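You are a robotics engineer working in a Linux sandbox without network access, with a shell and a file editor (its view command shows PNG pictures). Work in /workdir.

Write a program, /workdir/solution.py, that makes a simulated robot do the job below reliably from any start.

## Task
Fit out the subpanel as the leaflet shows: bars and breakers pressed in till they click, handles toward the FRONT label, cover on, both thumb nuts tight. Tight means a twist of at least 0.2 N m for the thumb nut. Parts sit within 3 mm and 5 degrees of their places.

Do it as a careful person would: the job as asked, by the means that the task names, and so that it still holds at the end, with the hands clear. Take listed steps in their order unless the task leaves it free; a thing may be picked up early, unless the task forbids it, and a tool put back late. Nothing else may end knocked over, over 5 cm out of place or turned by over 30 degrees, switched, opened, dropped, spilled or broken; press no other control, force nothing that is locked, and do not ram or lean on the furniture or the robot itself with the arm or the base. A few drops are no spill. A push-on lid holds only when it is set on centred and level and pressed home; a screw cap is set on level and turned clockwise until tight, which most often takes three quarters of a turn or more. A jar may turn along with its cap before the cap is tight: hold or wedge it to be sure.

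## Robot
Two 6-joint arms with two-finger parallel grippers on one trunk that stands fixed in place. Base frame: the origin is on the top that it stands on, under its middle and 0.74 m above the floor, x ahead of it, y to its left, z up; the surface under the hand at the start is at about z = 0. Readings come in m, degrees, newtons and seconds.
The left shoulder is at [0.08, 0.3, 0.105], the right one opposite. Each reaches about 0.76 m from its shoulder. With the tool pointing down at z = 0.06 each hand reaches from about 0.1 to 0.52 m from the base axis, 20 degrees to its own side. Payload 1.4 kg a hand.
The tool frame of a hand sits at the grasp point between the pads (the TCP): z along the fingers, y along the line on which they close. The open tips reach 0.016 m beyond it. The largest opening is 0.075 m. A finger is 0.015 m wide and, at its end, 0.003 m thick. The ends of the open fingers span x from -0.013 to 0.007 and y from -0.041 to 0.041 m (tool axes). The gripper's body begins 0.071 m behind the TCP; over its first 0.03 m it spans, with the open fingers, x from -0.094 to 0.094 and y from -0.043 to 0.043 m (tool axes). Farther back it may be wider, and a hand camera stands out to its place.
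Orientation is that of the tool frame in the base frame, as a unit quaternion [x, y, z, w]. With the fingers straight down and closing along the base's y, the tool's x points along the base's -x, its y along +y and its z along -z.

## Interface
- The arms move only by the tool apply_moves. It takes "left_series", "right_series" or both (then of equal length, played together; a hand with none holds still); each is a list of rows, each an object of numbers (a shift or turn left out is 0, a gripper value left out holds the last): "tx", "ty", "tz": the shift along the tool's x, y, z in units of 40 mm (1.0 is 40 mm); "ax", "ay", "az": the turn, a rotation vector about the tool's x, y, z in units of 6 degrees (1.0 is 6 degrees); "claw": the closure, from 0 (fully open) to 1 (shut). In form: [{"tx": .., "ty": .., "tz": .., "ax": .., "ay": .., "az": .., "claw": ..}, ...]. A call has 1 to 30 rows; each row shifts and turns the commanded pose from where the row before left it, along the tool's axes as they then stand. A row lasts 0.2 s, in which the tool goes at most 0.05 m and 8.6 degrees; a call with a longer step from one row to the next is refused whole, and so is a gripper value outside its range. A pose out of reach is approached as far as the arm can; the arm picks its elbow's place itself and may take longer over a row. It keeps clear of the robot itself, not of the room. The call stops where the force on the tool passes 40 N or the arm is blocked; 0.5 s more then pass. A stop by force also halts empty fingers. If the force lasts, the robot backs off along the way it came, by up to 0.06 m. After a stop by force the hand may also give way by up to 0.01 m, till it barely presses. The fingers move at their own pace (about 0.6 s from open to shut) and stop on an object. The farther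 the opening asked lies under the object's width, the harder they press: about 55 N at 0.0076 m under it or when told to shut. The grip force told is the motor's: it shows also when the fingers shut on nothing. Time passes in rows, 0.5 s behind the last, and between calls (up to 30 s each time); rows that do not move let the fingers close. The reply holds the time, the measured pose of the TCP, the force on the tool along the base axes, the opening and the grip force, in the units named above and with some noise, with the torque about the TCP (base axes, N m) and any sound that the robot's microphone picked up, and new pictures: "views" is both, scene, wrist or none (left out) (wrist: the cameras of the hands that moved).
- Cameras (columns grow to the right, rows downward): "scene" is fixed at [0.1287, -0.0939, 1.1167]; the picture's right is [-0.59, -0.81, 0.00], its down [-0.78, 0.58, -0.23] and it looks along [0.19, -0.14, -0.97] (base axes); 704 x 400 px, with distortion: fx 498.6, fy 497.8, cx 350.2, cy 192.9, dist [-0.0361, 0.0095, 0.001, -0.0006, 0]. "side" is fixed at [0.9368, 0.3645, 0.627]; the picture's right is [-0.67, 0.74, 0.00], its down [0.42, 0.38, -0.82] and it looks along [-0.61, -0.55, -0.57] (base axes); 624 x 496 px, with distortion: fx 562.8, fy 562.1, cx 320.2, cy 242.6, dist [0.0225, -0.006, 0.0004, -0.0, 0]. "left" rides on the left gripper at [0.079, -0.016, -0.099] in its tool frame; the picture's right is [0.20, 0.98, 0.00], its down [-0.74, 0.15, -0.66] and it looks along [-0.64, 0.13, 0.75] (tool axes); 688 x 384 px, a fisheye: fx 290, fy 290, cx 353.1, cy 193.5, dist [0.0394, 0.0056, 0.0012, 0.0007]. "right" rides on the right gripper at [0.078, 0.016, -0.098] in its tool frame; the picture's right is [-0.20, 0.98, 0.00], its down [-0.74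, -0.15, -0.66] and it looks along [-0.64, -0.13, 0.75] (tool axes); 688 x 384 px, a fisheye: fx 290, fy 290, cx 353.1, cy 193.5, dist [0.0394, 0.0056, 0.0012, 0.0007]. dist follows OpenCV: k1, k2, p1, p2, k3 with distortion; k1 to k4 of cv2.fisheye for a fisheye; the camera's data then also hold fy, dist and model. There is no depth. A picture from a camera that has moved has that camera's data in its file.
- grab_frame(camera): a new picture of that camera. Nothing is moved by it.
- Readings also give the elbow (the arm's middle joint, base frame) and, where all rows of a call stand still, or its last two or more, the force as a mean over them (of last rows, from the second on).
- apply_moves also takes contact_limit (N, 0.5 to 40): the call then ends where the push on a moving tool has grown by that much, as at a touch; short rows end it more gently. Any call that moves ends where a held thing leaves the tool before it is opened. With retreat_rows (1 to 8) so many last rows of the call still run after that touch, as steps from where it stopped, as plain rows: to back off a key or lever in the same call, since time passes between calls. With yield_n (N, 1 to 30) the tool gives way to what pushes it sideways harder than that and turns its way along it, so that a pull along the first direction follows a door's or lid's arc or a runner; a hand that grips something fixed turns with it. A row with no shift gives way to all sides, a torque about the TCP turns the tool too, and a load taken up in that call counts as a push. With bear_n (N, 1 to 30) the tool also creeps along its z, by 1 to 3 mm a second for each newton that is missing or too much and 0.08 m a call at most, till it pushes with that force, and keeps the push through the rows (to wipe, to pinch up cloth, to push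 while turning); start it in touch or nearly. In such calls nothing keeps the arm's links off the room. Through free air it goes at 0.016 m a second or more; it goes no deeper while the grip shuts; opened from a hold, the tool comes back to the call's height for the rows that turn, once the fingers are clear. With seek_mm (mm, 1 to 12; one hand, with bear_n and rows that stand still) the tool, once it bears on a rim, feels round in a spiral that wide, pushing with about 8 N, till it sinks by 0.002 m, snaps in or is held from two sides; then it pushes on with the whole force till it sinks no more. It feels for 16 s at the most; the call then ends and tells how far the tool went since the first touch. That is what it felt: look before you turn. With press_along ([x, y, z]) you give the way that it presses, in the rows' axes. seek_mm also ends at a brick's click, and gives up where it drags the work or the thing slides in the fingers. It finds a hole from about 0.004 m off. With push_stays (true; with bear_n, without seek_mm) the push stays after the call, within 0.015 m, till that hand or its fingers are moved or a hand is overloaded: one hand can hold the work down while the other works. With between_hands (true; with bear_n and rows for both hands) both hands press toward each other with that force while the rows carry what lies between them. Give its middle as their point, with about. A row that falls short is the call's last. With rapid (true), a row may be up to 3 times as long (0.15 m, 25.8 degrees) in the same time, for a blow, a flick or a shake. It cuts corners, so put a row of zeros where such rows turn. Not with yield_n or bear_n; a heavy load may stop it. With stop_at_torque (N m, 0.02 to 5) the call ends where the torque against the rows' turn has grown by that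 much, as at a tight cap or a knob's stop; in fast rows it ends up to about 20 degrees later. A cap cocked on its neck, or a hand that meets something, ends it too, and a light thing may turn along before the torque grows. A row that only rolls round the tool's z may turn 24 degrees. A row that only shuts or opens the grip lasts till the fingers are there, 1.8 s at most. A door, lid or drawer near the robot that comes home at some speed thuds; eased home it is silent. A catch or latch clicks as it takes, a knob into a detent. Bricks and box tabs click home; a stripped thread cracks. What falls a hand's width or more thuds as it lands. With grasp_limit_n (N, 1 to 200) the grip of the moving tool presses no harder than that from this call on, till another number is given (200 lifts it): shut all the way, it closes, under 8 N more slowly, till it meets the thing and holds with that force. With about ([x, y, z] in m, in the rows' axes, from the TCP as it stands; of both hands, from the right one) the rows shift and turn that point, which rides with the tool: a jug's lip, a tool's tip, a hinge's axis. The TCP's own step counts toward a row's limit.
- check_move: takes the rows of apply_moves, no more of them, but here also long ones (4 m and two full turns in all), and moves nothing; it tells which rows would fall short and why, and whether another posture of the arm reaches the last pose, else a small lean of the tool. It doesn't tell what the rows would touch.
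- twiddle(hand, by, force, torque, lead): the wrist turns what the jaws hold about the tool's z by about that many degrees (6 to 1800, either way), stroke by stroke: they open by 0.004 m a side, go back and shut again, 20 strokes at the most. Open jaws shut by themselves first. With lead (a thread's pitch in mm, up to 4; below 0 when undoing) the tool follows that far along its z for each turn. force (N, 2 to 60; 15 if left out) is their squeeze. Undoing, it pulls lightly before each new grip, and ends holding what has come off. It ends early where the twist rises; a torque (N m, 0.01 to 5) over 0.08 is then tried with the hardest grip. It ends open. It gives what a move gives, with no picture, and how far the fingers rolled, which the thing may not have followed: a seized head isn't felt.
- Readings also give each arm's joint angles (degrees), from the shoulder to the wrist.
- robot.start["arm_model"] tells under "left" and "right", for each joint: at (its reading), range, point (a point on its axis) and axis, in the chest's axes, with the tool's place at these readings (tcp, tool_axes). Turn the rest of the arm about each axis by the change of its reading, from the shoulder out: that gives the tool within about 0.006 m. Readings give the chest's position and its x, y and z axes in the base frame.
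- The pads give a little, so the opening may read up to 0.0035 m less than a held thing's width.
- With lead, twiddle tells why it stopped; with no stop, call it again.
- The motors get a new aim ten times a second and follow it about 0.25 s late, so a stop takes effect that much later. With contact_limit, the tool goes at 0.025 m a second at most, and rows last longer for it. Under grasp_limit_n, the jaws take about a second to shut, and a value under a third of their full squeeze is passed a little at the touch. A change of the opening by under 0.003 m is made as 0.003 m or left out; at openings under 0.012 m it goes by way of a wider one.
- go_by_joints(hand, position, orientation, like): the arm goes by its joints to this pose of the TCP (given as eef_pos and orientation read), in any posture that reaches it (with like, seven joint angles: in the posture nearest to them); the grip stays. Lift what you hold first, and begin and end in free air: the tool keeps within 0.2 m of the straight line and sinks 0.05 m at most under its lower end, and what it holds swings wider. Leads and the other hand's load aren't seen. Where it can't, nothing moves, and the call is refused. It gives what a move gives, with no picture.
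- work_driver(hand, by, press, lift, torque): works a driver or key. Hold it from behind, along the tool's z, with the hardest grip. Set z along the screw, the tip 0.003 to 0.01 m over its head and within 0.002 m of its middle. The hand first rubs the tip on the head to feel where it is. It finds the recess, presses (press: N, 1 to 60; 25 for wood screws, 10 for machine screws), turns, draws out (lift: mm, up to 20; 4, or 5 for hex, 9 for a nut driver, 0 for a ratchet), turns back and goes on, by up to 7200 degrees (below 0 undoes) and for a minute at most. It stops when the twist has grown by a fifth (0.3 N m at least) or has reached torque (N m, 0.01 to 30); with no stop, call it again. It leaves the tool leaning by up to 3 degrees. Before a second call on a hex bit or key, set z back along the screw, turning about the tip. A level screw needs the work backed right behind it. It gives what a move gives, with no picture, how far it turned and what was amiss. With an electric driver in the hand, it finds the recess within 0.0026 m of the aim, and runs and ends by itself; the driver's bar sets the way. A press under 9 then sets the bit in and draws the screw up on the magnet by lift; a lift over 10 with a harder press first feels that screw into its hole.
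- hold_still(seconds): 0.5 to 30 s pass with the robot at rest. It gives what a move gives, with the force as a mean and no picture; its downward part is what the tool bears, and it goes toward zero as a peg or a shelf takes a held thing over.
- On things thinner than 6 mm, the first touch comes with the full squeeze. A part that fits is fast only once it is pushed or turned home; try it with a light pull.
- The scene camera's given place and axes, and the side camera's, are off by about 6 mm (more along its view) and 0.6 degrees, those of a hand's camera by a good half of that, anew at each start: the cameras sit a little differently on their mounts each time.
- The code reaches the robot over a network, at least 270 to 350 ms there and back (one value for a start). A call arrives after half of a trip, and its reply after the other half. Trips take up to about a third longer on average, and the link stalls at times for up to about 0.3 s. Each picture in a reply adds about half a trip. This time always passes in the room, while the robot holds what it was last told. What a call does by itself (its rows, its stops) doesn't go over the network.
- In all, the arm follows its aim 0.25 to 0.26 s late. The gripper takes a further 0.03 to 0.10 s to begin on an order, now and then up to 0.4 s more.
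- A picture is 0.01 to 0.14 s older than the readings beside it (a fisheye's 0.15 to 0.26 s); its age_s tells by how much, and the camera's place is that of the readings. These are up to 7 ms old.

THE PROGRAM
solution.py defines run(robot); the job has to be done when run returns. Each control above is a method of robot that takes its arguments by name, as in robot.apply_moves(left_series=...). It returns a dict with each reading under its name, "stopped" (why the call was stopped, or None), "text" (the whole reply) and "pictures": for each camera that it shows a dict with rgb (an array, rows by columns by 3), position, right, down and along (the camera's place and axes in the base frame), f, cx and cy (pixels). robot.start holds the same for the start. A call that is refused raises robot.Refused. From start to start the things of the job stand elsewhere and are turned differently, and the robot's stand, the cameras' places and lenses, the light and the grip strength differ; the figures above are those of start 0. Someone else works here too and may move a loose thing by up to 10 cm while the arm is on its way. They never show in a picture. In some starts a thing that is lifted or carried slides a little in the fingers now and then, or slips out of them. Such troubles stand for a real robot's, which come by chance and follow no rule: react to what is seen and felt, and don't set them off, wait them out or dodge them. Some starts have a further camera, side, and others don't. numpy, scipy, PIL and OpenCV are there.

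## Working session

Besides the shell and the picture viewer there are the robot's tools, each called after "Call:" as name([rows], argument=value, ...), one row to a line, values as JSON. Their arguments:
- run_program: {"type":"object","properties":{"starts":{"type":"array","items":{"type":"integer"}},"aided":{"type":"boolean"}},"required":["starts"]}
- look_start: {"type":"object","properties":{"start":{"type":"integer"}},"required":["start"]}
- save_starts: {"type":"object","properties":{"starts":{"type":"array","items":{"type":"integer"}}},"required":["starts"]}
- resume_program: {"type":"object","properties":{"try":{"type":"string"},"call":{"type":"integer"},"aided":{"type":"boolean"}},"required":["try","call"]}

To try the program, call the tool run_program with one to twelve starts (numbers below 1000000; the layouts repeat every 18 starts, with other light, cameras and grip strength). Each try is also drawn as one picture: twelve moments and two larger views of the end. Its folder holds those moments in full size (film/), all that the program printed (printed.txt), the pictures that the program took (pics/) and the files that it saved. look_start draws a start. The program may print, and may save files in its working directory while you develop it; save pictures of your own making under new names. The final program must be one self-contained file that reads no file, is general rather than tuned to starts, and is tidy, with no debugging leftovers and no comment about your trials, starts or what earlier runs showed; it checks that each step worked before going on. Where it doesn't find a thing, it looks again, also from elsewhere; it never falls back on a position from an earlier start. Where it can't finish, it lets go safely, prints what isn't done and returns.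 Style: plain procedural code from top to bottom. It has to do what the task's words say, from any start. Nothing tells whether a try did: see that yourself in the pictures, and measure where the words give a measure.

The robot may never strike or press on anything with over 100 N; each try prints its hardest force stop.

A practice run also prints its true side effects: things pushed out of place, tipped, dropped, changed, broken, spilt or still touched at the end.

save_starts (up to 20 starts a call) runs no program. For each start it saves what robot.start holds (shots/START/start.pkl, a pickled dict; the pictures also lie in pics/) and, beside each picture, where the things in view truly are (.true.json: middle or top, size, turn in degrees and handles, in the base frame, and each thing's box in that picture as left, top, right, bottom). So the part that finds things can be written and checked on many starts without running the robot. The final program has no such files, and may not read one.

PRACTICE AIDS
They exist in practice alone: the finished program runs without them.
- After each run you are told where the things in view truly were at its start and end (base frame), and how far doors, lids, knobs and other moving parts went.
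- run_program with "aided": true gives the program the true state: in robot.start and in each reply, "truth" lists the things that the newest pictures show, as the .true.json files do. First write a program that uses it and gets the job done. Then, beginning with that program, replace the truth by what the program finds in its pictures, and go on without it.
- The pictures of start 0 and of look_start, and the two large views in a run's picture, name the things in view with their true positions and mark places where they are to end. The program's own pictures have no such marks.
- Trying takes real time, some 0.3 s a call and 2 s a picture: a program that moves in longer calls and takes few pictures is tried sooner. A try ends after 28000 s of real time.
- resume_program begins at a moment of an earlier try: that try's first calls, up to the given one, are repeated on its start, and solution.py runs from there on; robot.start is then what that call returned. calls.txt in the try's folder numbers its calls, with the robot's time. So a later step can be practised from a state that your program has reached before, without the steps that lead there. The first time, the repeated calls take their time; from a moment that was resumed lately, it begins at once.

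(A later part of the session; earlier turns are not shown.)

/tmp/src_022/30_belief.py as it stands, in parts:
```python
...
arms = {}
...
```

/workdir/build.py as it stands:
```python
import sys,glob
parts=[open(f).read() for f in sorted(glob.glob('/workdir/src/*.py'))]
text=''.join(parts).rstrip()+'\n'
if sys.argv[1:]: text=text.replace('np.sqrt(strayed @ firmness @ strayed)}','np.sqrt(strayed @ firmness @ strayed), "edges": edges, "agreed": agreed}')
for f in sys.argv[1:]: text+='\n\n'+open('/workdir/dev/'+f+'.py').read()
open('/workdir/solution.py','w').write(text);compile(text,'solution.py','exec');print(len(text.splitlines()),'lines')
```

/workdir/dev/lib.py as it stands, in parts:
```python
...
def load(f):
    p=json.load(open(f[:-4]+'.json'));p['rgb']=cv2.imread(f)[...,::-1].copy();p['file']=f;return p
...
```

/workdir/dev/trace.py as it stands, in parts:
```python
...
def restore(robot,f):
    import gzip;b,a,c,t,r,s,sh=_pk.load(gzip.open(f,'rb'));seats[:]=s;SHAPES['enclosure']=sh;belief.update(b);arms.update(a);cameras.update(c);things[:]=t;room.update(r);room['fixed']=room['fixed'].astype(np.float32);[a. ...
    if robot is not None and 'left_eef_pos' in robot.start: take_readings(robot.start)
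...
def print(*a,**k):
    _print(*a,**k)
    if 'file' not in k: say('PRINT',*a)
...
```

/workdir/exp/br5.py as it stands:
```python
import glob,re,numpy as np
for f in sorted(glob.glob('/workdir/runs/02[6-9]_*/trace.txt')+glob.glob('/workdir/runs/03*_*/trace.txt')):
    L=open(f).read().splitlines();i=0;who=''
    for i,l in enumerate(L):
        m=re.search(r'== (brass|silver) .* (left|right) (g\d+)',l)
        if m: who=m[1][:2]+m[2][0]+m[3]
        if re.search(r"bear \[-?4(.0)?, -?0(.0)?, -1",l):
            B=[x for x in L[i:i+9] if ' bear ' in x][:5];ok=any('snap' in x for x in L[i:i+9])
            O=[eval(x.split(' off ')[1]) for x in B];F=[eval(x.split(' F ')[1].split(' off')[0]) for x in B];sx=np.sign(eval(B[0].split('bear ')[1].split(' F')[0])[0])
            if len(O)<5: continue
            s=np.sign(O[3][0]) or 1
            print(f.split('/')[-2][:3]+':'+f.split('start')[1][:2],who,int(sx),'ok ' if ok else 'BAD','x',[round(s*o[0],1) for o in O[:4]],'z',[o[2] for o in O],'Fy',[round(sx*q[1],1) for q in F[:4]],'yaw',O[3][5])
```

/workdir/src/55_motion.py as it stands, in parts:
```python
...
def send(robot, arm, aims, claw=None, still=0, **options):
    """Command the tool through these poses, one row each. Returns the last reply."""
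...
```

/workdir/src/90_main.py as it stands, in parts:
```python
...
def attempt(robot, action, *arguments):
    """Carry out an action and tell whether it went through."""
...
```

```bash
cd /workdir && ls dev; cat dev/hooks.py | head -80; python dev/tv.py 032:72 68-166 | cut -c1-150 | grep -v ' off \[.*\]$' | head -5; python dev/tv.py 032:72 68-166 | cut -c1-150
```

```text
aided.py
calls.py
drops.py
drops2.py
ed.py
hm.py
hooks.py
lg.py
lib.py
lint.py
quick.py
replay.py
resume.py
resume.txt
rp.py
test1.py
test10.py
test11.py
test12.py
test2.py
test3.py
test4.py
test5.py
test6.py
test7.py
test8.py
test9.py
trace.py
track.py
tv.py

# ================= development hooks =================
import pickle as _pk, time as _tm
np.set_printoptions(precision=2,suppress=True,linewidth=200)
_LOG=[];_N=[0];_FITS=[]
def mm(T): t=to_twist(T);return np.r_[t[:3]*1000,np.degrees(t[3:])].round(2)
def kind_of(t):
    n=t['name']
    return n.split()[0] if 'breaker' in n or 'bar' in n else 'enclosure' if 'enclosure' in n else 'cover' if 'cover' in n else 'nut' if 'nut' in n else None
def tpose(t,flip=0):
    R=spin(Z,t['yaw'])
    if t['tilt']>45: R=R@(spin(X,90 if flip else -90) if 'bar' in t['name'] else spin(Y,90 if flip else -90))
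    return shift(*t['centre'])@R@shift(z=-t['size'][2]/2)
class _Spy:
    def __init__(s,robot): s._r=robot;s.start=robot.start;s.Refused=robot.Refused;_pk.dump(('start',{a:b for a,b in robot.start.items() if a!='pictures'}),open('log.pkl','ab'))
    def __getattr__(s,name):
        f=getattr(s._r,name)
        def g(**k):
            r=f(**k);_N[0]+=1
            for c,p in r.get('pictures',{}).items(): p['call']=_N[0];p['name']=c
            with open('log.pkl','ab') as o: _pk.dump(('call',_N[0],name,k,dict({a:b for a,b in r.items() if a!='pictures'},cams=list(r.get('pictures',{})))),o)
            return r
        return g
_sight=sight
def sight(picture,camera,frame,*a,**k):
    fit=_sight(picture,camera,frame,*a,**k)
    if fit:
        with open('log.pkl','ab') as o: _pk.dump(('fit',picture.get('call',0),picture.get('name'),frame.get('kind','hand'),dict(fit,edges=dict(points=fit['edges']['points'].astype(np.float32)))),o)
    return fit
[69] look sil 0.71/0.6/375
[69] goal 1 in hand [0.5 0.2 -0.4 0.2 0.5 0.0]
[71] look sil 0.59/3.4/335 enc 0.77/1.5/1926
[73] look sil 0.64/1.2/375 enc 0.78/0.7/1789
[76] look sil 0.64/1.3/371 enc 0.80/0.5/1753
[69] look sil 0.71/0.6/375
[69] goal 1 in hand [0.5 0.2 -0.4 0.2 0.5 0.0]
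[71] look sil 0.59/3.4/335 enc 0.77/1.5/1926
[73] look sil 0.64/1.2/375 enc 0.78/0.7/1789
[73] off [-1.8 0 -1.5 0 0.3 -0.2]
[76] look sil 0.64/1.3/371 enc 0.80/0.5/1753
[76] off [0.6 -0.7 -0.1 -0.3 -0.3 0.0]
[78] look sil 0.68/0.7/376 enc 0.78/0.6/1678
[78] off [0.5 -0.4 0.3 -0.2 -0.3 0]
[80] bear [-4 0 -1.0] F [-1.3 -3.9 0.4] off [2.4 0 -0.4 0.2 -1 -0.1]
[81] bear [-2 -3.5 -3.0] F [4.2 -1.6 1.7] off [1.1 1.5 -0.9 0.3 -0.8 -0.2]
[82] bear [-4 -2 -1.5] F [3.1 -2.6 1.1] off [3.6 0.5 -0.6 0.3 -0.8 0.1]
[83] bear [-4 -2 -3.0] F [-2 -2.3 5.5] off [3.6 0.5 1.6 0 -0.8 0.5]
[84] bear [-1.5 -1.5 -6.0] F [-1.6 0.6 7.9] off [1.8 -0.6 5.6 -0.7 -0.1 0.3]
[88] PRINT Setback: the silver bar did not click in
[88] == draw back
[91] look sil 0.66/1.3/348
[91] goal 1 in hand [0.1 -0.1 -2.6 0 7 0.8]
[93] look sil 0.56/0.9/314 enc 0.82/0.9/2070
[95] look sil 0.59/0.5/368 enc 0.79/0.7/1933
[95] off [-0.8 0.2 -0.5 -0.3 0.2 0.1]
[97] look sil 0.59/0.4/379 enc 0.78/0.9/1744
[97] off [-0.5 -0.7 -0.8 0 -0.3 -0.2]
[99] bear [-4 0 -1.0] F [-1.7 -5.6 -1.2] off [1.4 -0.4 0 0.2 -0.7 0]
[100] bear [-2 -3.5 -3.0] F [4.2 -2.9 0.7] off [0.4 1.8 0 0.4 -0.6 -0.1]
[101] bear [-4 -2 -1.5] F [3.8 -2.1 -0.1] off [2.5 0.8 0.4 0.1 -0.1 0.2]
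[102] bear [-4 -2 -3.0] F [-0.7 -3.2 4.0] off [2.5 0.7 2.6 0.4 -0.5 0.4]
[103] bear [-1.5 -1.5 -6.0] F [-1.5 0.4 8.1] off [0.7 -0.4 6.5 -0.6 0.2 0.1]
[107] PRINT Setback: the silver bar did not click in
[107] == draw back
[110] look sil 0.64/1.1/350
[110] goal 1 in hand [-0.7 0 -3.5 0.1 11.9 0.7]
[112] look sil 0.67/0.9/312 enc 0.83/0.8/2380
[114] look sil 0.71/0.3/362 enc 0.75/0.9/2021
[114] off [0.4 -1.2 -0.8 0 0 -0.1]
[116] look sil 0.69/0.2/369 enc 0.79/0.4/1844
[116] off [-1 0.9 0.7 0.1 0 0.0]
[118] bear [-4 0 -1.0] F [-1.9 -3.7 0.7] off [0.7 0 0.8 0.1 -0.5 -0.3]
[119] bear [-2 -3.5 -3.0] F [4.7 -1.4 2.6] off [-0.2 1.7 0.2 0.1 -0.1 -0.2]
[120] bear [-4 -2 -1.5] F [3.4 -3.1 0.5] off [2 1.2 0.7 -0.2 0.1 0.0]
[121] bear [-4 -2 -3.0] F [0.7 -2.5 5.1] off [1.9 1.1 2.4 0 -0.1 0.3]
[122] bear [-1.5 -1.5 -6.0] F [-0.2 0.2 8.8] off [0.3 0 6 -0.9 1.3 0.4]
[126] PRINT Setback: the silver bar did not click in
[126] == draw back
[129] look sil 0.65/1.1/359
[129] goal 1 in hand [-1.3 0.1 -3.9 0.4 15.4 0.8]
[131] look sil 0.64/1.2/306 enc 0.79/0.6/2510
[133] look sil 0.71/0.9/347 enc 0.80/0.5/2093
[133] off [0.3 0.3 0.1 0.1 -0.2 0.0]
[135] look sil 0.71/0.6/357 enc 0.78/1.2/1561
[135] off [0.1 0 -0.1 0.1 -0.2 0.0]
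[137] bear [-4 0 -1.0] F [-2.7 -4.7 1.8] off [1.2 -0.4 1 0.3 -0.3 -0.2]
[138] bear [-2 -3.5 -3.0] F [4.4 -0.9 4.1] off [-0.1 1.7 0 0.4 0 -0.2]
[139] bear [-4 -2 -1.5] F [2.7 -2.2 1.3] off [1.8 1.3 0.4 0.2 -0.2 -0.2]
[140] bear [-4 -2 -3.0] F [0.5 -1.4 3.7] off [1.8 1.2 2.6 0.4 -0.2 0.2]
[141] bear [-1.5 -1.5 -6.0] F [-0.8 0.9 9.0] off [0 0 6.4 -0.2 0.8 0.2]
[145] PRINT Setback: the silver bar did not click in
[145] == draw back
[148] look sil 0.65/1.7/388
[148] goal 1 in hand [-1.4 0 -3.6 0.1 15.1 0.8]
[150] look sil 0.68/0.9/309 enc 0.81/0.5/2512
[152] look sil 0.73/0.8/349 enc 0.77/1.1/2183
[152] off [-1.3 -1.3 -0.2 -0.1 0.1 0.1]
[155] look sil 0.73/0.7/353 enc 0.78/2.0/2066
[155] off [1.7 -0.4 0 -0.2 -0.3 0.2]
[157] look sil 0.74/0.5/367 enc 0.76/1.2/1610
[157] off [0.5 0.8 1.5 0.2 0 -0.1]
[159] bear [-4 0 -1.0] F [-2 -4.1 1.4] off [1 -1 1.2 -0.1 -0.4 -0.2]
[160] bear [-2 -3.5 -3.0] F [4.8 -2.4 2.6] off [0.4 1.9 0.4 0.2 0 -0.2]
[161] bear [-4 -2 -1.5] F [2.3 -3.3 1.9] off [2.1 1.2 0.9 0.2 0.2 -0.2]
[162] bear [-4 -2 -3.0] F [2 -1.6 3.7] off [1.9 1.3 0.7 0.6 0.1 -0.2]
[163] >> heard: snap
[163] bear [-1.5 -1.5 -6.0] F [0.2 -1.1 6.8] off [0.8 0.9 1.2 0 0.5 -0.2]
```

```bash
cd /workdir && cat dev/trace.py dev/resume.py dev/resume.txt | cut -c1-260; python exp/br5.py | tail -32
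```

```text
import traceback as _tb, glob as _gl
_T0=_tm.time();_LAST={};_CAP=[4200]
def say(*a):
    with open('trace.txt','a') as o: print(f'[{_N[0]}]',*a,file=o)
def checkpoint(name):
    r=dict(room,fixed=room['fixed'].astype(np.float16))
    import gzip;_pk.dump((belief,arms,cameras,things,r,seats,SHAPES['enclosure']),gzip.open(f'cp_{_N[0]}.pkl','wb',1))
def restore(robot,f):
    import gzip;b,a,c,t,r,s,sh=_pk.load(gzip.open(f,'rb'));seats[:]=s;SHAPES['enclosure']=sh;belief.update(b);arms.update(a);cameras.update(c);things[:]=t;room.update(r);room['fixed']=room['fixed'].astype(np.float32);[a.setdefault('latched',False) for a in arm
    if robot is not None and 'left_eef_pos' in robot.start: take_readings(robot.start)
def stance_of(k,T): return int(np.argmax([st[2,:3]@T[2,:3] for st in STANCES[k]]))
def xy(T): return (T[:2,3]*1000).round().astype(int)
def r1(v): return np.round(v,1).tolist()
def wrap(name,before=None,after=None):
    f=globals()[name]
    def g(*a,**k):
        if before: before(*a,**k)
        r=f(*a,**k)
        if after: after(r,*a,**k)
        return r
    globals()[name]=g
def _plan(robot,p):
    checkpoint('');part=p['part'];g=p['grasp']
    say(f"== {part['kind']} st{stance_of(part['kind'],where(part))} {xy(where(part))} {p['arm']['hand']} g{g['number']}/{apart(p['approach'],g['pose'])[1]:.0f} cost {p['cost']:.1f} real {_tm.time()-_T0:.0f} cpu {_tm.process_time():.0f} t {_LAST.get('t',0):.0f}
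wrap('pick',_plan)
wrap('survey',lambda r:(checkpoint(''),say('== survey',missing_kinds())),lambda o,r:say('surveyed, missing',missing_kinds(),f"real {_tm.time()-_T0:.0f}"))
wrap('adopt',None,lambda t,view,f:say('found',f['kind'],t['kind'],stance_of(f['kind'],f['stance']),stance_of(t['kind'],where(t)),xy(where(t)@shift(*t['shape']['middle'])),f"su {f['support']:.2f} sc {f['score']:.2f}"))
wrap('choose_goal',None,lambda g,a:(checkpoint(''),say(' goal',[s is g['seat'] for s in seats].index(True) if g['seat'] else f"table st{stance_of(a['holds']['kind'],g['pose'])} {xy(g['pose'])}",'in hand',r1(mm(a['holds']['pose']@a['grasp']['pose'])))))
wrap('look',None,lambda r,robot,arm,wanted=():wanted and say('  look',' '.join(f"{t['kind'][:3]} {f['support']:.2f}/{f['surprise']:.1f}/{f['count']:.0f}{'' if f['good'] else ' BAD'}" if f else t['kind'][:3]+' NONE' for t,f in zip(wanted,r[1]))))
wrap('offset_from',None,lambda r,*a:say('  off',r1(np.r_[r[:3]*1000,np.degrees(r[3:])])))
wrap('close_on',lambda robot,arm,part,grasp,*a:say('  down',r1(mm(inv(where(part)@grasp['pose'])@where(arm)))),lambda r,robot,arm,*a:say('  width',arm['width']))
wrap('bear_on',None,lambda r,robot,arm,poses,force,*a,**k:say('  bear',r1(force),'F',r.get(arm['hand']+'_force'),'off',r1(mm(inv(where(enclosure())@np.reshape(poses,(-1,4,4))[-1])@where(arm['holds'])))))
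wrap('lose',lambda t:say('LOST',t['kind'],(where(t)[:3,3]*1000).round()))
wrap('draw_back',lambda r:(checkpoint(''),say('== draw back')))
wrap('inspect',lambda r,p,roll:say('  inspect',(p*1000).round(),roll))
wrap('tighten',lambda *a:(checkpoint(''),say('== tighten')))
_take=take_readings
def take_readings(r):
    _take(r);_LAST['t']=r['t']
    for l in r.get('text','').splitlines():
        if (l.split(':')[0] not in r or 'out of reach' in l or l.startswith('heard') or l.startswith('stopped')) and not l.startswith('chest') and 'joints allow' not in l and l.strip(): say('  >>',l[:170])
    if _tm.time()-_T0>_CAP[0]: raise SystemExit
_print=print
def print(*a,**k):
    _print(*a,**k)
    if 'file' not in k: say('PRINT',*a)
_run=run
def run(robot):
    robot=_Spy(robot)
    try:
        if robot.start.get('t',1)>0:
            exec(open('/workdir/dev/resume.py').read(),globals(),dict(robot=robot))
        else: _run(robot)
    except SystemExit: say('CAP')
    except Exception:
        say(_tb.format_exc());raise
    finally: checkpoint('');say(f"END real {_tm.time()-_T0:.0f} cpu {_tm.process_time():.0f} t {_LAST.get('t',0):.0f}")
_move=move
def move(robot,arm,way,step=.035,load=None,**k):
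    r=_move(robot,arm,way,step,load,**k)
    if "stop_at_torque" in k or (k.get("still")==2 and load is not None): say('  twist',None if load is None else r1(load[5]*10),'j6',r1(arm['joints'][5]),r[arm['hand']+'_wrist_torque'],r[arm['hand']+'_force'],'w',arm['width'],[r1(mm(s['part']['pose'])[:3]) fo
    return r
wrap('likeliest_pose',None,lambda r,views,part,place:(checkpoint(''),say('== recover',part['kind'],len(views),f'score {r[1]:.2f} up',r1(r[0][2,:3]),(1000*transform(r[0],part['shape']['middle'])).round())))
wrap('makeshift_plan',None,lambda r,parts:r and say('  makeshift'))
restore(robot,open('/workdir/dev/resume.txt').read().strip())
SHAPES['cover']=cover_shape()
for t in things:
    if t['kind']=='cover': t['shape']=SHAPES['cover']
work(robot)
for arm in arms.values(): attempt(robot,park,arm)
/workdir/runs/025_start27/cp_43.pkl
031:66 sirg0 1 ok  x [np.float64(1.9), np.float64(2.5), np.float64(3.7), np.float64(4.1)] z [-0.2, -0.9, -0.4, -1.1, -0.6] Fy [np.float64(5.3), np.float64(2.0), np.float64(2.8), np.float64(4.5)] yaw -0.4
031:67 brlg1 -1 ok  x [np.float64(2.5), np.float64(-0.6), np.float64(2.4), np.float64(2.6)] z [0.4, 0.6, 1.2, 0.0, 0.7] Fy [np.float64(4.1), np.float64(2.0), np.float64(0.7), np.float64(4.3)] yaw 0.3
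031:67 sirg0 1 ok  x [np.float64(2.6), np.float64(2.2), np.float64(4.3), np.float64(4.2)] z [0.2, 0.0, -0.0, 0.6, 0.1] Fy [np.float64(4.3), np.float64(1.9), np.float64(2.3), np.float64(3.7)] yaw -0.3
031:68 sirg0 1 ok  x [np.float64(2.0), np.float64(2.0), np.float64(3.7), np.float64(3.2)] z [-0.1, -0.6, -0.7, 0.0, -0.7] Fy [np.float64(5.2), np.float64(3.3), np.float64(1.6), np.float64(3.0)] yaw -0.2
031:68 brlg2 -1 ok  x [np.float64(2.8), np.float64(1.0), np.float64(3.6), np.float64(3.9)] z [1.4, 1.2, 1.4, 1.4, 1.5] Fy [np.float64(4.4), np.float64(0.1), np.float64(1.4), np.float64(3.4)] yaw 0.4
031:69 sirg0 -1 ok  x [np.float64(2.4), np.float64(2.4), np.float64(3.8), np.float64(3.4)] z [-0.4, -1.0, -0.8, -1.0, -0.3] Fy [np.float64(3.4), np.float64(1.2), np.float64(2.1), np.float64(1.6)] yaw 0.0
031:69 brlg21 -1 ok  x [np.float64(1.3), np.float64(1.6), np.float64(2.4), np.float64(2.2)] z [0.4, 0.6, 1.0, -0.5, -1.5] Fy [np.float64(4.8), np.float64(2.4), np.float64(0.5), np.float64(2.4)] yaw 0.1
031:70 sirg1 -1 ok  x [np.float64(1.8), np.float64(1.0), np.float64(2.9), np.float64(3.2)] z [-0.2, -0.2, -0.4, -0.0, 1.4] Fy [np.float64(3.8), np.float64(2.9), np.float64(3.0), np.float64(1.9)] yaw 0.3
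031:70 brrg1 1 ok  x [np.float64(1.8), np.float64(1.4), np.float64(2.6), np.float64(2.2)] z [-0.6, -0.6, -0.4, -0.4, 1.4] Fy [np.float64(3.3), np.float64(1.7), np.float64(2.3), np.float64(2.0)] yaw 0.1
031:71 brrg17 -1 ok  x [np.float64(2.2), np.float64(1.2), np.float64(2.1), np.float64(2.0)] z [0.5, 1.1, 1.1, 0.6, 0.4] Fy [np.float64(6.0), np.float64(3.4), np.float64(1.6), np.float64(3.5)] yaw -0.1
031:71 sirg0 1 ok  x [np.float64(1.1), np.float64(1.5), np.float64(2.3), np.float64(2.2)] z [0.2, -0.1, -0.4, -0.8, -0.7] Fy [np.float64(6.3), np.float64(2.3), np.float64(1.0), np.float64(5.2)] yaw -0.5
032:72 sirg0 -1 BAD x [np.float64(2.4), np.float64(1.1), np.float64(3.6), np.float64(3.6)] z [-0.4, -0.9, -0.6, 1.6, 5.6] Fy [np.float64(3.9), np.float64(1.6), np.float64(2.6), np.float64(2.3)] yaw 0.5
032:72 sirg0 -1 BAD x [np.float64(1.4), np.float64(0.4), np.float64(2.5), np.float64(2.5)] z [0.0, 0.0, 0.4, 2.6, 6.5] Fy [np.float64(5.6), np.float64(2.9), np.float64(2.1), np.float64(3.2)] yaw 0.4
032:72 sirg0 -1 BAD x [np.float64(0.7), np.float64(-0.2), np.float64(2.0), np.float64(1.9)] z [0.8, 0.2, 0.7, 2.4, 6.0] Fy [np.float64(3.7), np.float64(1.4), np.float64(3.1), np.float64(2.5)] yaw 0.3
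032:72 sirg0 -1 BAD x [np.float64(1.2), np.float64(-0.1), np.float64(1.8), np.float64(1.8)] z [1.0, -0.0, 0.4, 2.6, 6.4] Fy [np.float64(4.7), np.float64(0.9), np.float64(2.2), np.float64(1.4)] yaw 0.2
032:72 sirg0 -1 ok  x [np.float64(1.0), np.float64(0.4), np.float64(2.1), np.float64(1.9)] z [1.2, 0.4, 0.9, 0.7, 1.2] Fy [np.float64(4.1), np.float64(2.4), np.float64(3.3), np.float64(1.6)] yaw -0.2
032:72 brrg0 1 ok  x [np.float64(2.2), np.float64(-0.1), np.float64(2.2), np.float64(2.4)] z [1.0, 1.3, 1.4, 0.9, 1.7] Fy [np.float64(4.7), np.float64(1.5), np.float64(1.5), np.float64(1.4)] yaw -0.2
032:73 sirg2 -1 ok  x [np.float64(1.0), np.float64(0.9), np.float64(2.1), np.float64(2.5)] z [0.9, 1.2, 0.7, 1.6, 1.7] Fy [np.float64(4.4), np.float64(2.7), np.float64(2.7), np.float64(5.1)] yaw -0.3
032:73 brrg1 1 ok  x [np.float64(2.0), np.float64(1.9), np.float64(2.5), np.float64(2.5)] z [1.4, 1.1, 1.4, 1.1, 2.5] Fy [np.float64(5.4), np.float64(1.8), np.float64(2.3), np.float64(2.6)] yaw -0.3
032:74 brlg0 -1 ok  x [np.float64(2.4), np.float64(1.1), np.float64(3.2), np.float64(3.6)] z [1.6, 1.3, 2.4, 1.6, 0.6] Fy [np.float64(5.6), np.float64(-0.1), np.float64(1.6), np.float64(4.0)] yaw 0.0
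032:74 sirg1 -1 ok  x [np.float64(1.5), np.float64(1.5), np.float64(3.1), np.float64(3.2)] z [0.3, -0.3, 0.2, 0.4, 1.1] Fy [np.float64(5.6), np.float64(1.3), np.float64(1.4), np.float64(3.9)] yaw 0.1
032:75 brlg0 -1 ok  x [np.float64(2.0), np.float64(0.6), np.float64(3.0), np.float64(3.2)] z [1.4, 1.1, 2.2, 1.1, 0.2] Fy [np.float64(4.8), np.float64(0.3), np.float64(1.2), np.float64(5.8)] yaw 0.1
032:75 sirg0 1 BAD x [np.float64(2.5), np.float64(0.9), np.float64(3.6), np.float64(3.1)] z [0.2, 0.0, 0.1, 2.6, 5.9] Fy [np.float64(3.9), np.float64(2.0), np.float64(2.1), np.float64(3.3)] yaw -0.1
032:75 sirg0 1 ok  x [np.float64(3.4), np.float64(1.6), np.float64(3.8), np.float64(3.6)] z [1.9, 1.1, 0.7, 0.7, 0.5] Fy [np.float64(2.8), np.float64(0.2), np.float64(1.6), np.float64(3.8)] yaw 0.7
032:76 sirg16 -1 ok  x [np.float64(1.3), np.float64(1.7), np.float64(2.9), np.float64(3.1)] z [1.5, 1.7, 1.7, 1.2, 2.2] Fy [np.float64(5.3), np.float64(2.1), np.float64(2.5), np.float64(3.9)] yaw 0.2
032:76 brrg1 1 ok  x [np.float64(1.5), np.float64(1.4), np.float64(1.9), np.float64(2.2)] z [-0.3, -0.1, 0.4, 0.2, 0.8] Fy [np.float64(4.9), np.float64(1.2), np.float64(1.8), np.float64(1.9)] yaw -0.1
032:77 brrg3 1 ok  x [np.float64(1.6), np.float64(0.6), np.float64(2.4), np.float64(2.5)] z [1.1, 0.8, 1.2, 0.8, 1.0] Fy [np.float64(4.3), np.float64(0.8), np.float64(0.9), np.float64(0.9)] yaw -0.2
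032:77 sirg2 -1 ok  x [np.float64(4.3), np.float64(3.6), np.float64(5.5), np.float64(5.7)] z [-0.8, -0.5, 0.2, -1.1, -1.3] Fy [np.float64(4.0), np.float64(0.5), np.float64(2.2), np.float64(3.4)] yaw 0.3
032:78 brrg2 1 ok  x [np.float64(1.5), np.float64(1.8), np.float64(2.8), np.float64(2.6)] z [0.9, 0.2, 0.6, 0.6, 2.1] Fy [np.float64(4.2), np.float64(0.7), np.float64(2.0), np.float64(4.5)] yaw -0.4
032:78 sirg0 -1 ok  x [np.float64(1.5), np.float64(1.8), np.float64(3.3), np.float64(3.7)] z [0.0, 0.0, -0.0, 0.4, 0.7] Fy [np.float64(5.1), np.float64(-0.4), np.float64(2.0), np.float64(1.9)] yaw 0.0
032:87 sirg0 -1 ok  x [np.float64(0.5), np.float64(1.0), np.float64(2.1), np.float64(2.7)] z [0.4, -0.1, -0.2, -0.2, -0.3] Fy [np.float64(3.6), np.float64(3.1), np.float64(2.0), np.float64(3.7)] yaw -0.0
032:87 brlg21 -1 ok  x [np.float64(1.6), np.float64(1.7), np.float64(2.4), np.float64(0.6)] z [0.1, 0.1, 0.4, 0.4, -1.8] Fy [np.float64(4.5), np.float64(-1.5), np.float64(-1.3), np.float64(4.3)] yaw 0.5
```

```bash
cd /workdir && ls runs/032_start72/cp_* | head -8; cat dev/aided.py | head -30 | cut -c1-200; cat /tmp/a.txt /tmp/b.txt; python - <<'EOF'
import json,glob
f=sorted(glob.glob('/workdir/shots/0/pics/*scene.true.json'))[0]
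d=json.load(open(f))
d=d if isinstance(d,list) else d.get('things',d)
for t in d:
    if 'bar' in t['name'] or 'enclos' in t['name']: print(t)
EOF
```

```text
runs/032_start72/cp_0.pkl
runs/032_start72/cp_107.pkl
runs/032_start72/cp_1070.pkl
runs/032_start72/cp_110.pkl
runs/032_start72/cp_126.pkl
runs/032_start72/cp_129.pkl
runs/032_start72/cp_145.pkl
runs/032_start72/cp_148.pkl
def aided_init(robot):
    set_up(robot.start)
    for t in robot.start['truth']:
        k=kind_of(t)
        if k and t['tilt']<45:
            T=tpose(t);things.append(new_frame(None,T,on_table(T,3,2),kind=k,shape=SHAPES[k]))
        elif k:
            c=np.array(t['centre']);room['fixed']=np.maximum(room['fixed'],draw_blocks([np.c_[circle(.045,12)+c[:2],[.05 if k=='green' else .025]*12]]))
    for h in SIDE: sight(robot.start['pictures'][h],cameras[h],arms[h])
def near(kind,xy): return min((t for t in things if t['kind']==kind),key=lambda t:norm(where(t)[:2,3]-xy))
def show(r,h='right'):
    t=r['text'];i=t.find('sound');return f"F {r.get(h+'_mean force',r[h+'_force'])} w {r[h+'_width']} g {r[h+'_finger_force']} stop {r['stopped']} {t[i-10:i+80] if i>=0 else ''} {[k for k in r if 'sou

def extra(r): return [l for l in r['text'].splitlines() if not l.startswith(('left','right','chest','t:'))]
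def tru(r,part):
    p=where(part)[:3,3];T=[t for t in r.get('truth',[]) if kind_of(t)==part['kind']]
    if not T: return None
    t=min(T,key=lambda t:norm(np.array(t['centre'][:2])-p[:2]));return t['centre'],t['yaw'],t['tilt'],t['foot_top_z']
def checkpoint(name):
    _pk.dump((belief,arms,cameras,things,room,seats,SHAPES),open(f'cp_{name}_{_N[0]}.pkl','wb'));say('checkpoint',name)
def restore(robot,f):
    b,a,c,t,r,s,sh=_pk.load(open(f,'rb'));seats[:]=s;SHAPES['enclosure']=sh['enclosure'];belief.update(b);arms.update(a);cameras.update(c);things[:]=t;room.update(r);take_readings(robot.start)
032:75 182
031:64 105
031:65 181
031:66 271
031:67 329
{'name': 'subpanel enclosure', 'centre': [0.296, -0.202, 0.033], 'size': [0.336, 0.17, 0.066], 'yaw': -91.0, 'tilt': 0, 'foot_top_z': [0.0, 0.066], 'box': [256, 149, 427, 299]}
{'name': 'brass ground bar', 'centre': [0.475, 0.025, 0.008], 'size': [0.08, 0.01, 0.015], 'yaw': -100.0, 'tilt': 0, 'foot_top_z': [0.0, 0.015], 'box': [195, 211, 231, 231]}
{'name': 'silver neutral bar', 'centre': [0.452, -0.455, 0.008], 'size': [0.08, 0.01, 0.015], 'yaw': -91.0, 'tilt': 0, 'foot_top_z': [0.0, 0.015], 'box': [374, 100, 404, 123]}
```

```bash
cd /workdir && cp dev/resume.py dev/resume_work.py && cat > dev/resume.py <<'EOF'
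restore(robot,'/workdir/runs/032_start72/cp_69.pkl')
arm=arms['right']
_b=bear_on
def _bb(robot,arm,poses,force,point=(0,0,0),step=0.005):
    for p in np.reshape(poses,(-1,4,4)):
        r=_b(robot,arm,p,force,point,step)
        send(robot,arm,[],still=1,views='wrist')
    return r
globals()['bear_on']=_bb
attempt(robot,deliver,arm)
EOF
python build.py hooks trace
```

```text
2654 lines
```

Call:
resume_program(try="032_start72", call=69)

```text
start 72: the program crashed; ended at 333 s after 10 calls; force stops 0; side effects: sub neutral is still touched; picture: runs/033_start72/film.png
truly, at the start (base frame, m): subpanel enclosure middle [0.296, -0.202, 0.033], turned -91.0 degrees; panel cover middle [0.497, -0.205, 0.01], turned -91.0 degrees; brass ground bar middle [0.475, 0.025, 0.008], turned -100.0 degrees; silver neutral bar middle [0.452, -0.455, 0.008], turned -91.0 degrees; green double breaker middle [0.382, -0.442, 0.033], turned -79.0 degrees; red twenty amp breaker middle [0.292, 0.017, 0.012], turned -106.0 degrees; red twenty amp breaker middle [0.265, -0.4, 0.033], turned -90.0 degrees; blue fifteen amp breaker middle [0.162, 0.014, 0.033], turned -103.0 degrees; yellow twenty five amp breaker middle [0.398, 0.004, 0.033], turned -93.0 degrees; blue fifteen amp breaker middle [0.277, -0.454, 0.012], turned -112.0 degrees; blue fifteen amp breaker middle [0.283, 0.158, 0.012], turned 73.0 degrees; red twenty amp breaker middle [0.38, 0.052, 0.033], turned -90.0 degrees; yellow twenty five amp breaker middle [0.188, -0.499, 0.033], turned -102.0 degrees; red twenty amp breaker middle [0.435, 0.167, 0.012], turned 139.0 degrees; blue fifteen amp breaker middle [0.399, -0.538, 0.033], turned -76.0 degrees; thumb nut middle [0.543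, 0.07, 0.008], turned -67.0 degrees
truly, at the end (base frame, m): subpanel enclosure middle [0.296, -0.202, 0.033], turned -91.0 degrees; panel cover middle [0.497, -0.205, 0.01], turned -91.0 degrees; brass ground bar middle [0.475, 0.025, 0.008], turned -100.0 degrees; silver neutral bar middle [0.359, -0.237, 0.045], turned -90.0 degrees; green double breaker middle [0.382, -0.442, 0.033], turned -79.0 degrees; red twenty amp breaker middle [0.292, 0.017, 0.012], turned -106.0 degrees; red twenty amp breaker middle [0.265, -0.4, 0.033], turned -90.0 degrees; blue fifteen amp breaker middle [0.162, 0.014, 0.033], turned -103.0 degrees; yellow twenty five amp breaker middle [0.398, 0.004, 0.033], turned -93.0 degrees; blue fifteen amp breaker middle [0.277, -0.454, 0.012], turned -112.0 degrees; blue fifteen amp breaker middle [0.283, 0.158, 0.012], turned 73.0 degrees; red twenty amp breaker middle [0.38, 0.052, 0.033], turned -90.0 degrees; yellow twenty five amp breaker middle [0.188, -0.499, 0.033], turned -102.0 degrees; red twenty amp breaker middle [0.435, 0.167, 0.012], turned 139.0 degrees; blue fifteen amp breaker middle [0.399, -0.538, 0.033], turned -76.0 degrees; thumb nut middle [0.543, 0.07, 0.008], turned -67.0 degrees
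Traceback (most recent call last):
  File "solution.py", line 2642, in run
    exec(open('/workdir/dev/resume.py').read(),globals(),dict(robot=robot))
    ~~~~^^^^^^^^^^^^^^^^^^^^^^^^^^^^^^^^^^^^^^^^^^^^^^^^^^^^^^^^^^^^^^^^^^^
  File "<string>", line 10, in <module>
  File "solution.py", line 2529, in attempt
    action(robot, *arguments)
    ~~~~~~^^^^^^^^^^^^^^^^^^^
  File "solution.py", line 2490, in deliver
    fit_in(robot, arm, goal)
    ~~~~~~^^^^^^^^^^^^^^^^^^
  File "solution.py", line 2346, in fit_in
    {"cover": fit_cover, "brass": fit_bar, "silver": fit_bar}.get(seat["kind"], fit_breaker)(robot, arm, goal)
    ~~~~~~~~~~~~~~~~~~~~~~~~~~~~~~~~~~~~~~~~~~~~~~~~~~~~~~~~~~~~~~~~~~~~~~~~~~~~~~~~~~~~~~~~^^^^^^^^^^^^^^^^^^
  File "solution.py", line 2310, in fit_bar
    bear_on(robot, arm, poses, force * (goal["corner"] - (0, 0, 1)), point)
    ~~~~~~~^^^^^^^^^^^^^^^^^^^^^^^^^^^^^^^^^^^^^^^^^^^^^^^^^^^^^^^^^^^^^^^^
  File "<string>", line 6, in _bb
NameError: name '_b' is not defined. Did you mean: '_N'?
```

```bash
cd /workdir && cat > dev/resume.py <<'EOF'
restore(robot,'/workdir/runs/032_start72/cp_69.pkl')
arm=arms['right']
def _bb(robot,arm,poses,force,point=(0,0,0),step=0.005,_b=bear_on):
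    for p in np.reshape(poses,(-1,4,4)):
        r=_b(robot,arm,p,force,point,step)
        send(robot,arm,[],still=1,views='wrist')
    return r
globals()['bear_on']=_bb
attempt(robot,deliver,arm)
EOF
```

```text
(no output)
```

Call:
resume_program(try="032_start72", call=69)

```text
start 72: the program ran to its end; ended at 384 s after 40 calls; force stops 0; side effects: sub neutral is still touched; picture: runs/034_start72/film.png
truly, at the start (base frame, m): subpanel enclosure middle [0.296, -0.202, 0.033], turned -91.0 degrees; panel cover middle [0.497, -0.205, 0.01], turned -91.0 degrees; brass ground bar middle [0.475, 0.025, 0.008], turned -100.0 degrees; silver neutral bar middle [0.452, -0.455, 0.008], turned -91.0 degrees; green double breaker middle [0.382, -0.442, 0.033], turned -79.0 degrees; red twenty amp breaker middle [0.292, 0.017, 0.012], turned -106.0 degrees; red twenty amp breaker middle [0.265, -0.4, 0.033], turned -90.0 degrees; blue fifteen amp breaker middle [0.162, 0.014, 0.033], turned -103.0 degrees; yellow twenty five amp breaker middle [0.398, 0.004, 0.033], turned -93.0 degrees; blue fifteen amp breaker middle [0.277, -0.454, 0.012], turned -112.0 degrees; blue fifteen amp breaker middle [0.283, 0.158, 0.012], turned 73.0 degrees; red twenty amp breaker middle [0.38, 0.052, 0.033], turned -90.0 degrees; yellow twenty five amp breaker middle [0.188, -0.499, 0.033], turned -102.0 degrees; red twenty amp breaker middle [0.435, 0.167, 0.012], turned 139.0 degrees; blue fifteen amp breaker middle [0.399, -0.538, 0.033], turned -76.0 degrees; thumb nut middle [0.543, 0.07, 0.008], turned -67.0 degrees
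truly, at the end (base frame, m): subpanel enclosure middle [0.296, -0.202, 0.033], turned -91.0 degrees; panel cover middle [0.497, -0.205, 0.01], turned -91.0 degrees; brass ground bar middle [0.475, 0.025, 0.008], turned -100.0 degrees; silver neutral bar middle [0.358, -0.233, 0.041], turned -90.0 degrees; green double breaker middle [0.382, -0.442, 0.033], turned -79.0 degrees; red twenty amp breaker middle [0.292, 0.017, 0.012], turned -106.0 degrees; red twenty amp breaker middle [0.265, -0.4, 0.033], turned -90.0 degrees; blue fifteen amp breaker middle [0.162, 0.014, 0.033], turned -103.0 degrees; yellow twenty five amp breaker middle [0.398, 0.004, 0.033], turned -93.0 degrees; blue fifteen amp breaker middle [0.277, -0.454, 0.012], turned -112.0 degrees; blue fifteen amp breaker middle [0.283, 0.158, 0.012], turned 73.0 degrees; red twenty amp breaker middle [0.38, 0.052, 0.033], turned -90.0 degrees; yellow twenty five amp breaker middle [0.188, -0.499, 0.033], turned -102.0 degrees; red twenty amp breaker middle [0.435, 0.167, 0.012], turned 139.0 degrees; blue fifteen amp breaker middle [0.399, -0.538, 0.033], turned -76.0 degrees; thumb nut middle [0.543, 0.07, 0.008], turned -67.0 degrees
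Setback: the silver bar did not click in
```

```bash
cd /workdir && grep -E "bear|snap" runs/034_start72/trace.txt | cut -c1-140; ls runs/034_start72/pics | grep png | tr '\n' ' '; python - <<'EOF'
import glob,cv2,numpy as np
F=sorted(glob.glob('/workdir/runs/034_start72/pics/*right.png'))
F=F[-14:]
ims=[]
for f in [F[k] for k in (0,1,2,3,4,5,6,7,8,9,10,12)]:
    im=cv2.imread(f)[90:290,250:450];im=cv2.resize(im,None,fx=2.2,fy=2.2,interpolation=cv2.INTER_CUBIC);cv2.putText(im,f.split('/')[-1][:4],(5,20),0,.7,(0,255,255),2);ims.append(im)
cv2.imwrite('/workdir/v/m1.png',np.vstack([np.hstack(ims[i:i+4]) for i in range(0,12,4)]))
EOF
```

```text
[11]   bear [-4.0, -0.0, -1.0] F [-1.9, -4.3, 3.0] off [2.1, 0.2, -0.2, 0.2, -0.6, -0.0]
[13]   bear [-2.0, -3.5, -3.0] F [5.2, -1.4, 2.7] off [0.8, 1.8, -0.5, 0.2, -0.4, -0.2]
[15]   bear [-4.0, -2.0, -1.5] F [2.8, -2.1, 0.8] off [2.6, 1.0, -0.3, 0.4, -0.2, 0.0]
[17]   bear [-4.0, -2.0, -1.5] F [2.3, -2.2, 2.6] off [2.9, 1.0, -0.2, 0.6, -0.2, -0.0]
[19]   bear [-4.0, -2.0, -3.0] F [1.7, -1.4, 4.9] off [2.8, 0.9, 1.2, 0.2, -0.1, -0.0]
[21]   bear [-4.0, -2.0, -3.0] F [1.0, -0.7, 5.4] off [2.8, 1.4, 1.5, 0.2, -0.0, -0.7]
[23]   bear [-4.0, -2.0, -3.0] F [-0.4, -0.8, 6.0] off [2.9, 0.3, 1.2, 0.2, -0.5, 0.6]
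[25]   bear [-4.0, -2.0, -3.0] F [2.1, -0.4, 4.6] off [2.9, 1.2, 1.6, 0.1, -0.3, -0.6]
[27]   bear [-4.0, -2.0, -3.0] F [-0.6, -3.2, 5.4] off [2.8, 0.6, 1.3, 0.1, -0.6, 0.3]
[29]   bear [-1.5, -1.5, -6.0] F [-0.7, 0.9, 7.7] off [1.9, -0.7, 1.9, 0.1, -0.3, 0.2]
[31]   bear [-1.5, -1.5, -6.0] F [-1.1, 0.2, 7.8] off [1.2, -0.7, 2.5, 0.1, 0.7, 0.2]
[33]   bear [-1.5, -1.5, -6.0] F [-0.5, -0.2, 7.6] off [1.5, -0.4, 3.9, -0.0, 0.4, 0.4]
[35]   bear [-1.5, -1.5, -6.0] F [-1.6, 0.1, 7.4] off [1.3, -0.1, 5.0, -0.4, 0.4, 0.1]
095_right.png 097_right.png 099_right.png 102_right.png 105_right.png 108_right.png 110_right.png 112_right.png 114_right.png 117_right.png 119_right.png 121_right.png 123_right.png 125_right.png 127_right.png 130_right.png 132_right.png 134_right.png 
```

View /workdir/v/m1.png

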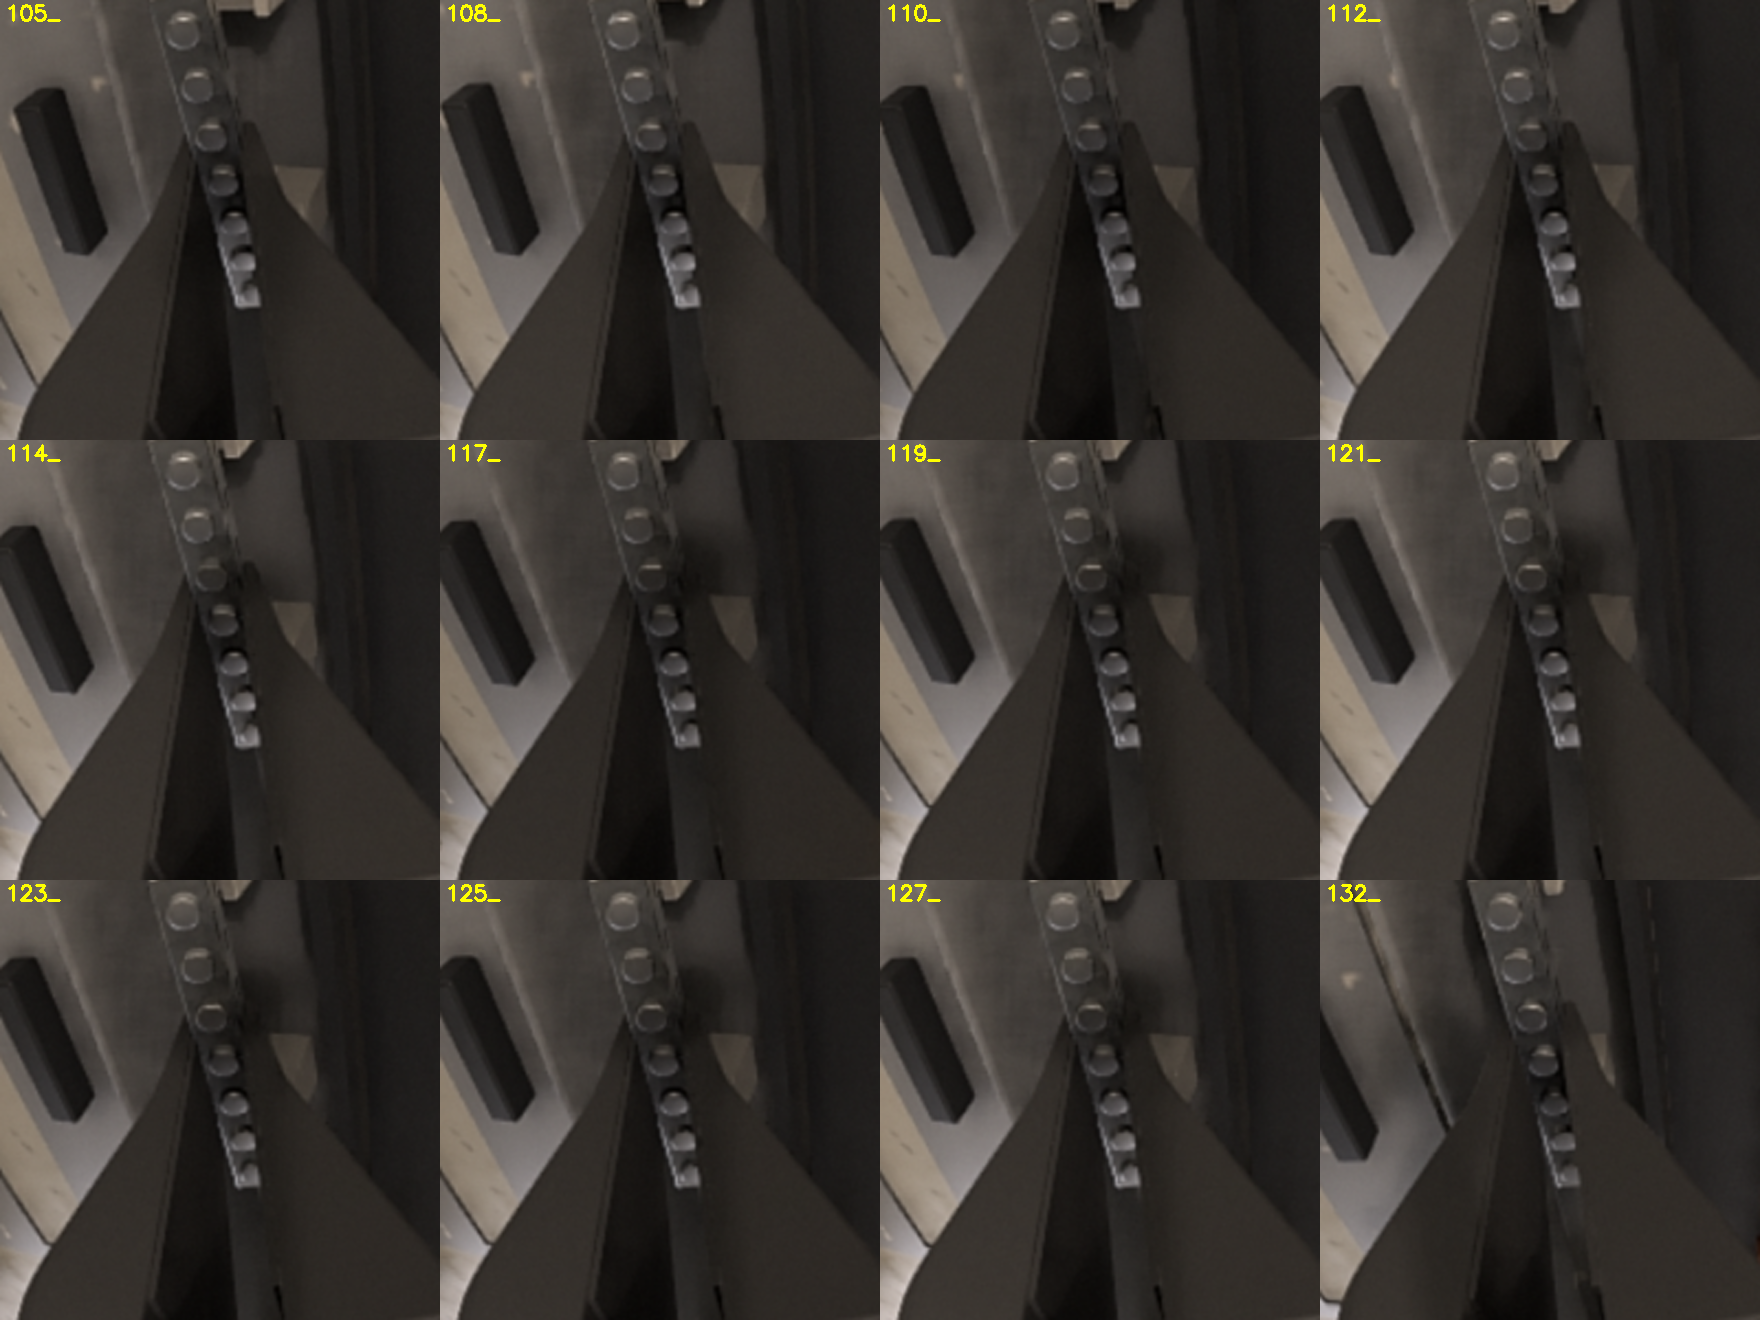

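```bash
cd /workdir && cat dev/rp.py | cut -c1-220 | head -60; sed -n '/^def fit_pose/,$p' src/40_vision.py
```

```text
exec(open('/workdir/dev/lg.py').read().split("if __name__")[0])
import gzip
def restore(f):
    b,a,c,t,r,s,sh=pickle.load(gzip.open(f,'rb'));seats[:]=s;SHAPES['enclosure']=sh;belief.update(b);arms.update(a);cameras.update(c);things[:]=t;room.update(r);room['fixed']=room['fixed'].astype(np.float32)
class Run:
    def __init__(s,spec,upto=1e9): s.d=rundir(*spec.split(':'));s.L=readlog(s.d,upto);s.M=picmap(s.d,s.L);s.C={e[1]:e for e in s.L if e[0]=='call'}
    def goto(s,cp): restore(f'{s.d}/cp_{cp}.pkl');s.n=cp
    def upto(s,n):
        for k in range(s.n+1,n+1):
            if 'left_eef_pos' in s.C[k][4]: take_readings(s.C[k][4])
        s.n=n
        return next((load(f) for f in s.M.get(n,{}).values()),None)
def near(kind,xy=(0,0)): return min((t for t in things if t['kind']==kind),key=lambda t:norm(where(t)[:2,3]-xy))
def sig(f): return (np.sqrt(np.diag(f))*np.r_[[1000]*3,[57.3]*3]).round(2)
def fit_pose(picture, scene, frame, guess, prior):
    """The pose in the camera at which the frame's edges agree best with the picture and with the prior.

    Its "support" is the share of the edges that the picture confirms. None if too little of it is in view.
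    """
    shape = frame["shape"]
    gap = np.clip(shape["radius"] * picture["f"] / norm(transform(guess, shape["middle"])) / 35, 1.5, 5)
    pose, edges = guess, outline(picture, scene, frame, guess, gap)
    if len(edges["points"]) < 20:
        return None
    scatter = np.linalg.cholesky(prior) * 1.3
    slopes = pixel_slopes(picture, pose, edges["points"]) @ scatter
    doubt = np.sqrt((slopes ** 2).sum((1, 2)).mean())
    if doubt > 1.5:
        pose = pose @ from_twist(scatter @ search(picture, edges, slopes, int(np.clip(15 * doubt ** 2, 300, 3000))))
    firmness = inv(prior)
    for reach in (3.0, 2.0, 1.5):
        if doubt > 1.5 and reach > 1.5:
            edges = outline(picture, scene, frame, pose, gap)
            if len(edges["points"]) < 20:
                return None
        edges["pixels"] = project(picture, transform(pose, edges["points"]))
        offset, clarity = match_edges(picture, edges, reach)
        trust = edges["trust"]
        moves = np.einsum("nc,ncp->np", edges["across"], pixel_slopes(picture, pose, edges["points"]))
        strayed, step = to_twist(inv(guess) @ pose), np.zeros(6)
        for _ in range(4):
            miss = offset - moves @ step
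            weight = trust * clarity / (1 + (3 * miss / reach) ** 2)
            information = moves.T * weight * min(1, 40 / max(weight.sum(), 1)) / 0.4 ** 2
            step = np.linalg.solve(information @ moves + firmness, information @ offset - firmness @ strayed)
        pose = pose @ from_twist(step)
    agreed = np.minimum(2 * clarity, 1) * (np.abs(offset - moves @ step) < 0.8)
    if edges["bluer"].any():
        tinted = np.clip(edge_scores(picture, edges, edges["pixels"][None], 1.3)[0] / 0.15, 0, 1)
        agreed = np.where(edges["bluer"], (agreed + tinted) / 2, agreed)
    strayed = to_twist(inv(guess) @ pose)
    return {"pose": pose, "prior": prior, "posterior": inv(information @ moves + firmness),
            "support": agreed @ trust ** 2 / (trust ** 2).sum(), "count": (trust ** 2).sum() * gap,
            "surprise": np.sqrt(strayed @ firmness @ strayed)}


def measure(picture, camera, frame, slack=0.0):
    """Fit a frame where the filter expects it, give or take some slack."""
    guess, slope = relative(frame, camera)
    prior = slope @ belief["covariance"] @ slope.T + MODEL_ERROR + slack
    return fit_pose(picture, scenery(camera), frame, guess, prior)


def sight(picture, camera, frame, slack=None):
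    """Measure a frame and, if the fit is good, learn from it. Returns the fit, or None if it isn't in view.

    With slack, a frame that fits clearly better a little off its place is taken to have slid there.
    """
    fit = measure(picture, camera, frame)
    if fit and slack is not None and (fit["support"] < 0.85 or fit["surprise"] > 4):
        slid = measure(picture, camera, frame, slack)
        if slid and slid["support"] > max(fit["support"] + 0.06 * (fit["surprise"] < 4), SURE_FIT):
            loosen(frame, slack)
            fit = slid
    if fit:
        fit["good"] = fit["support"] > GOOD_FIT - 0.1 * (frame.get("kind") == "enclosure") and fit["surprise"] < 6
        if fit["good"]:
            learn(frame, camera, fit)
    return fit
```

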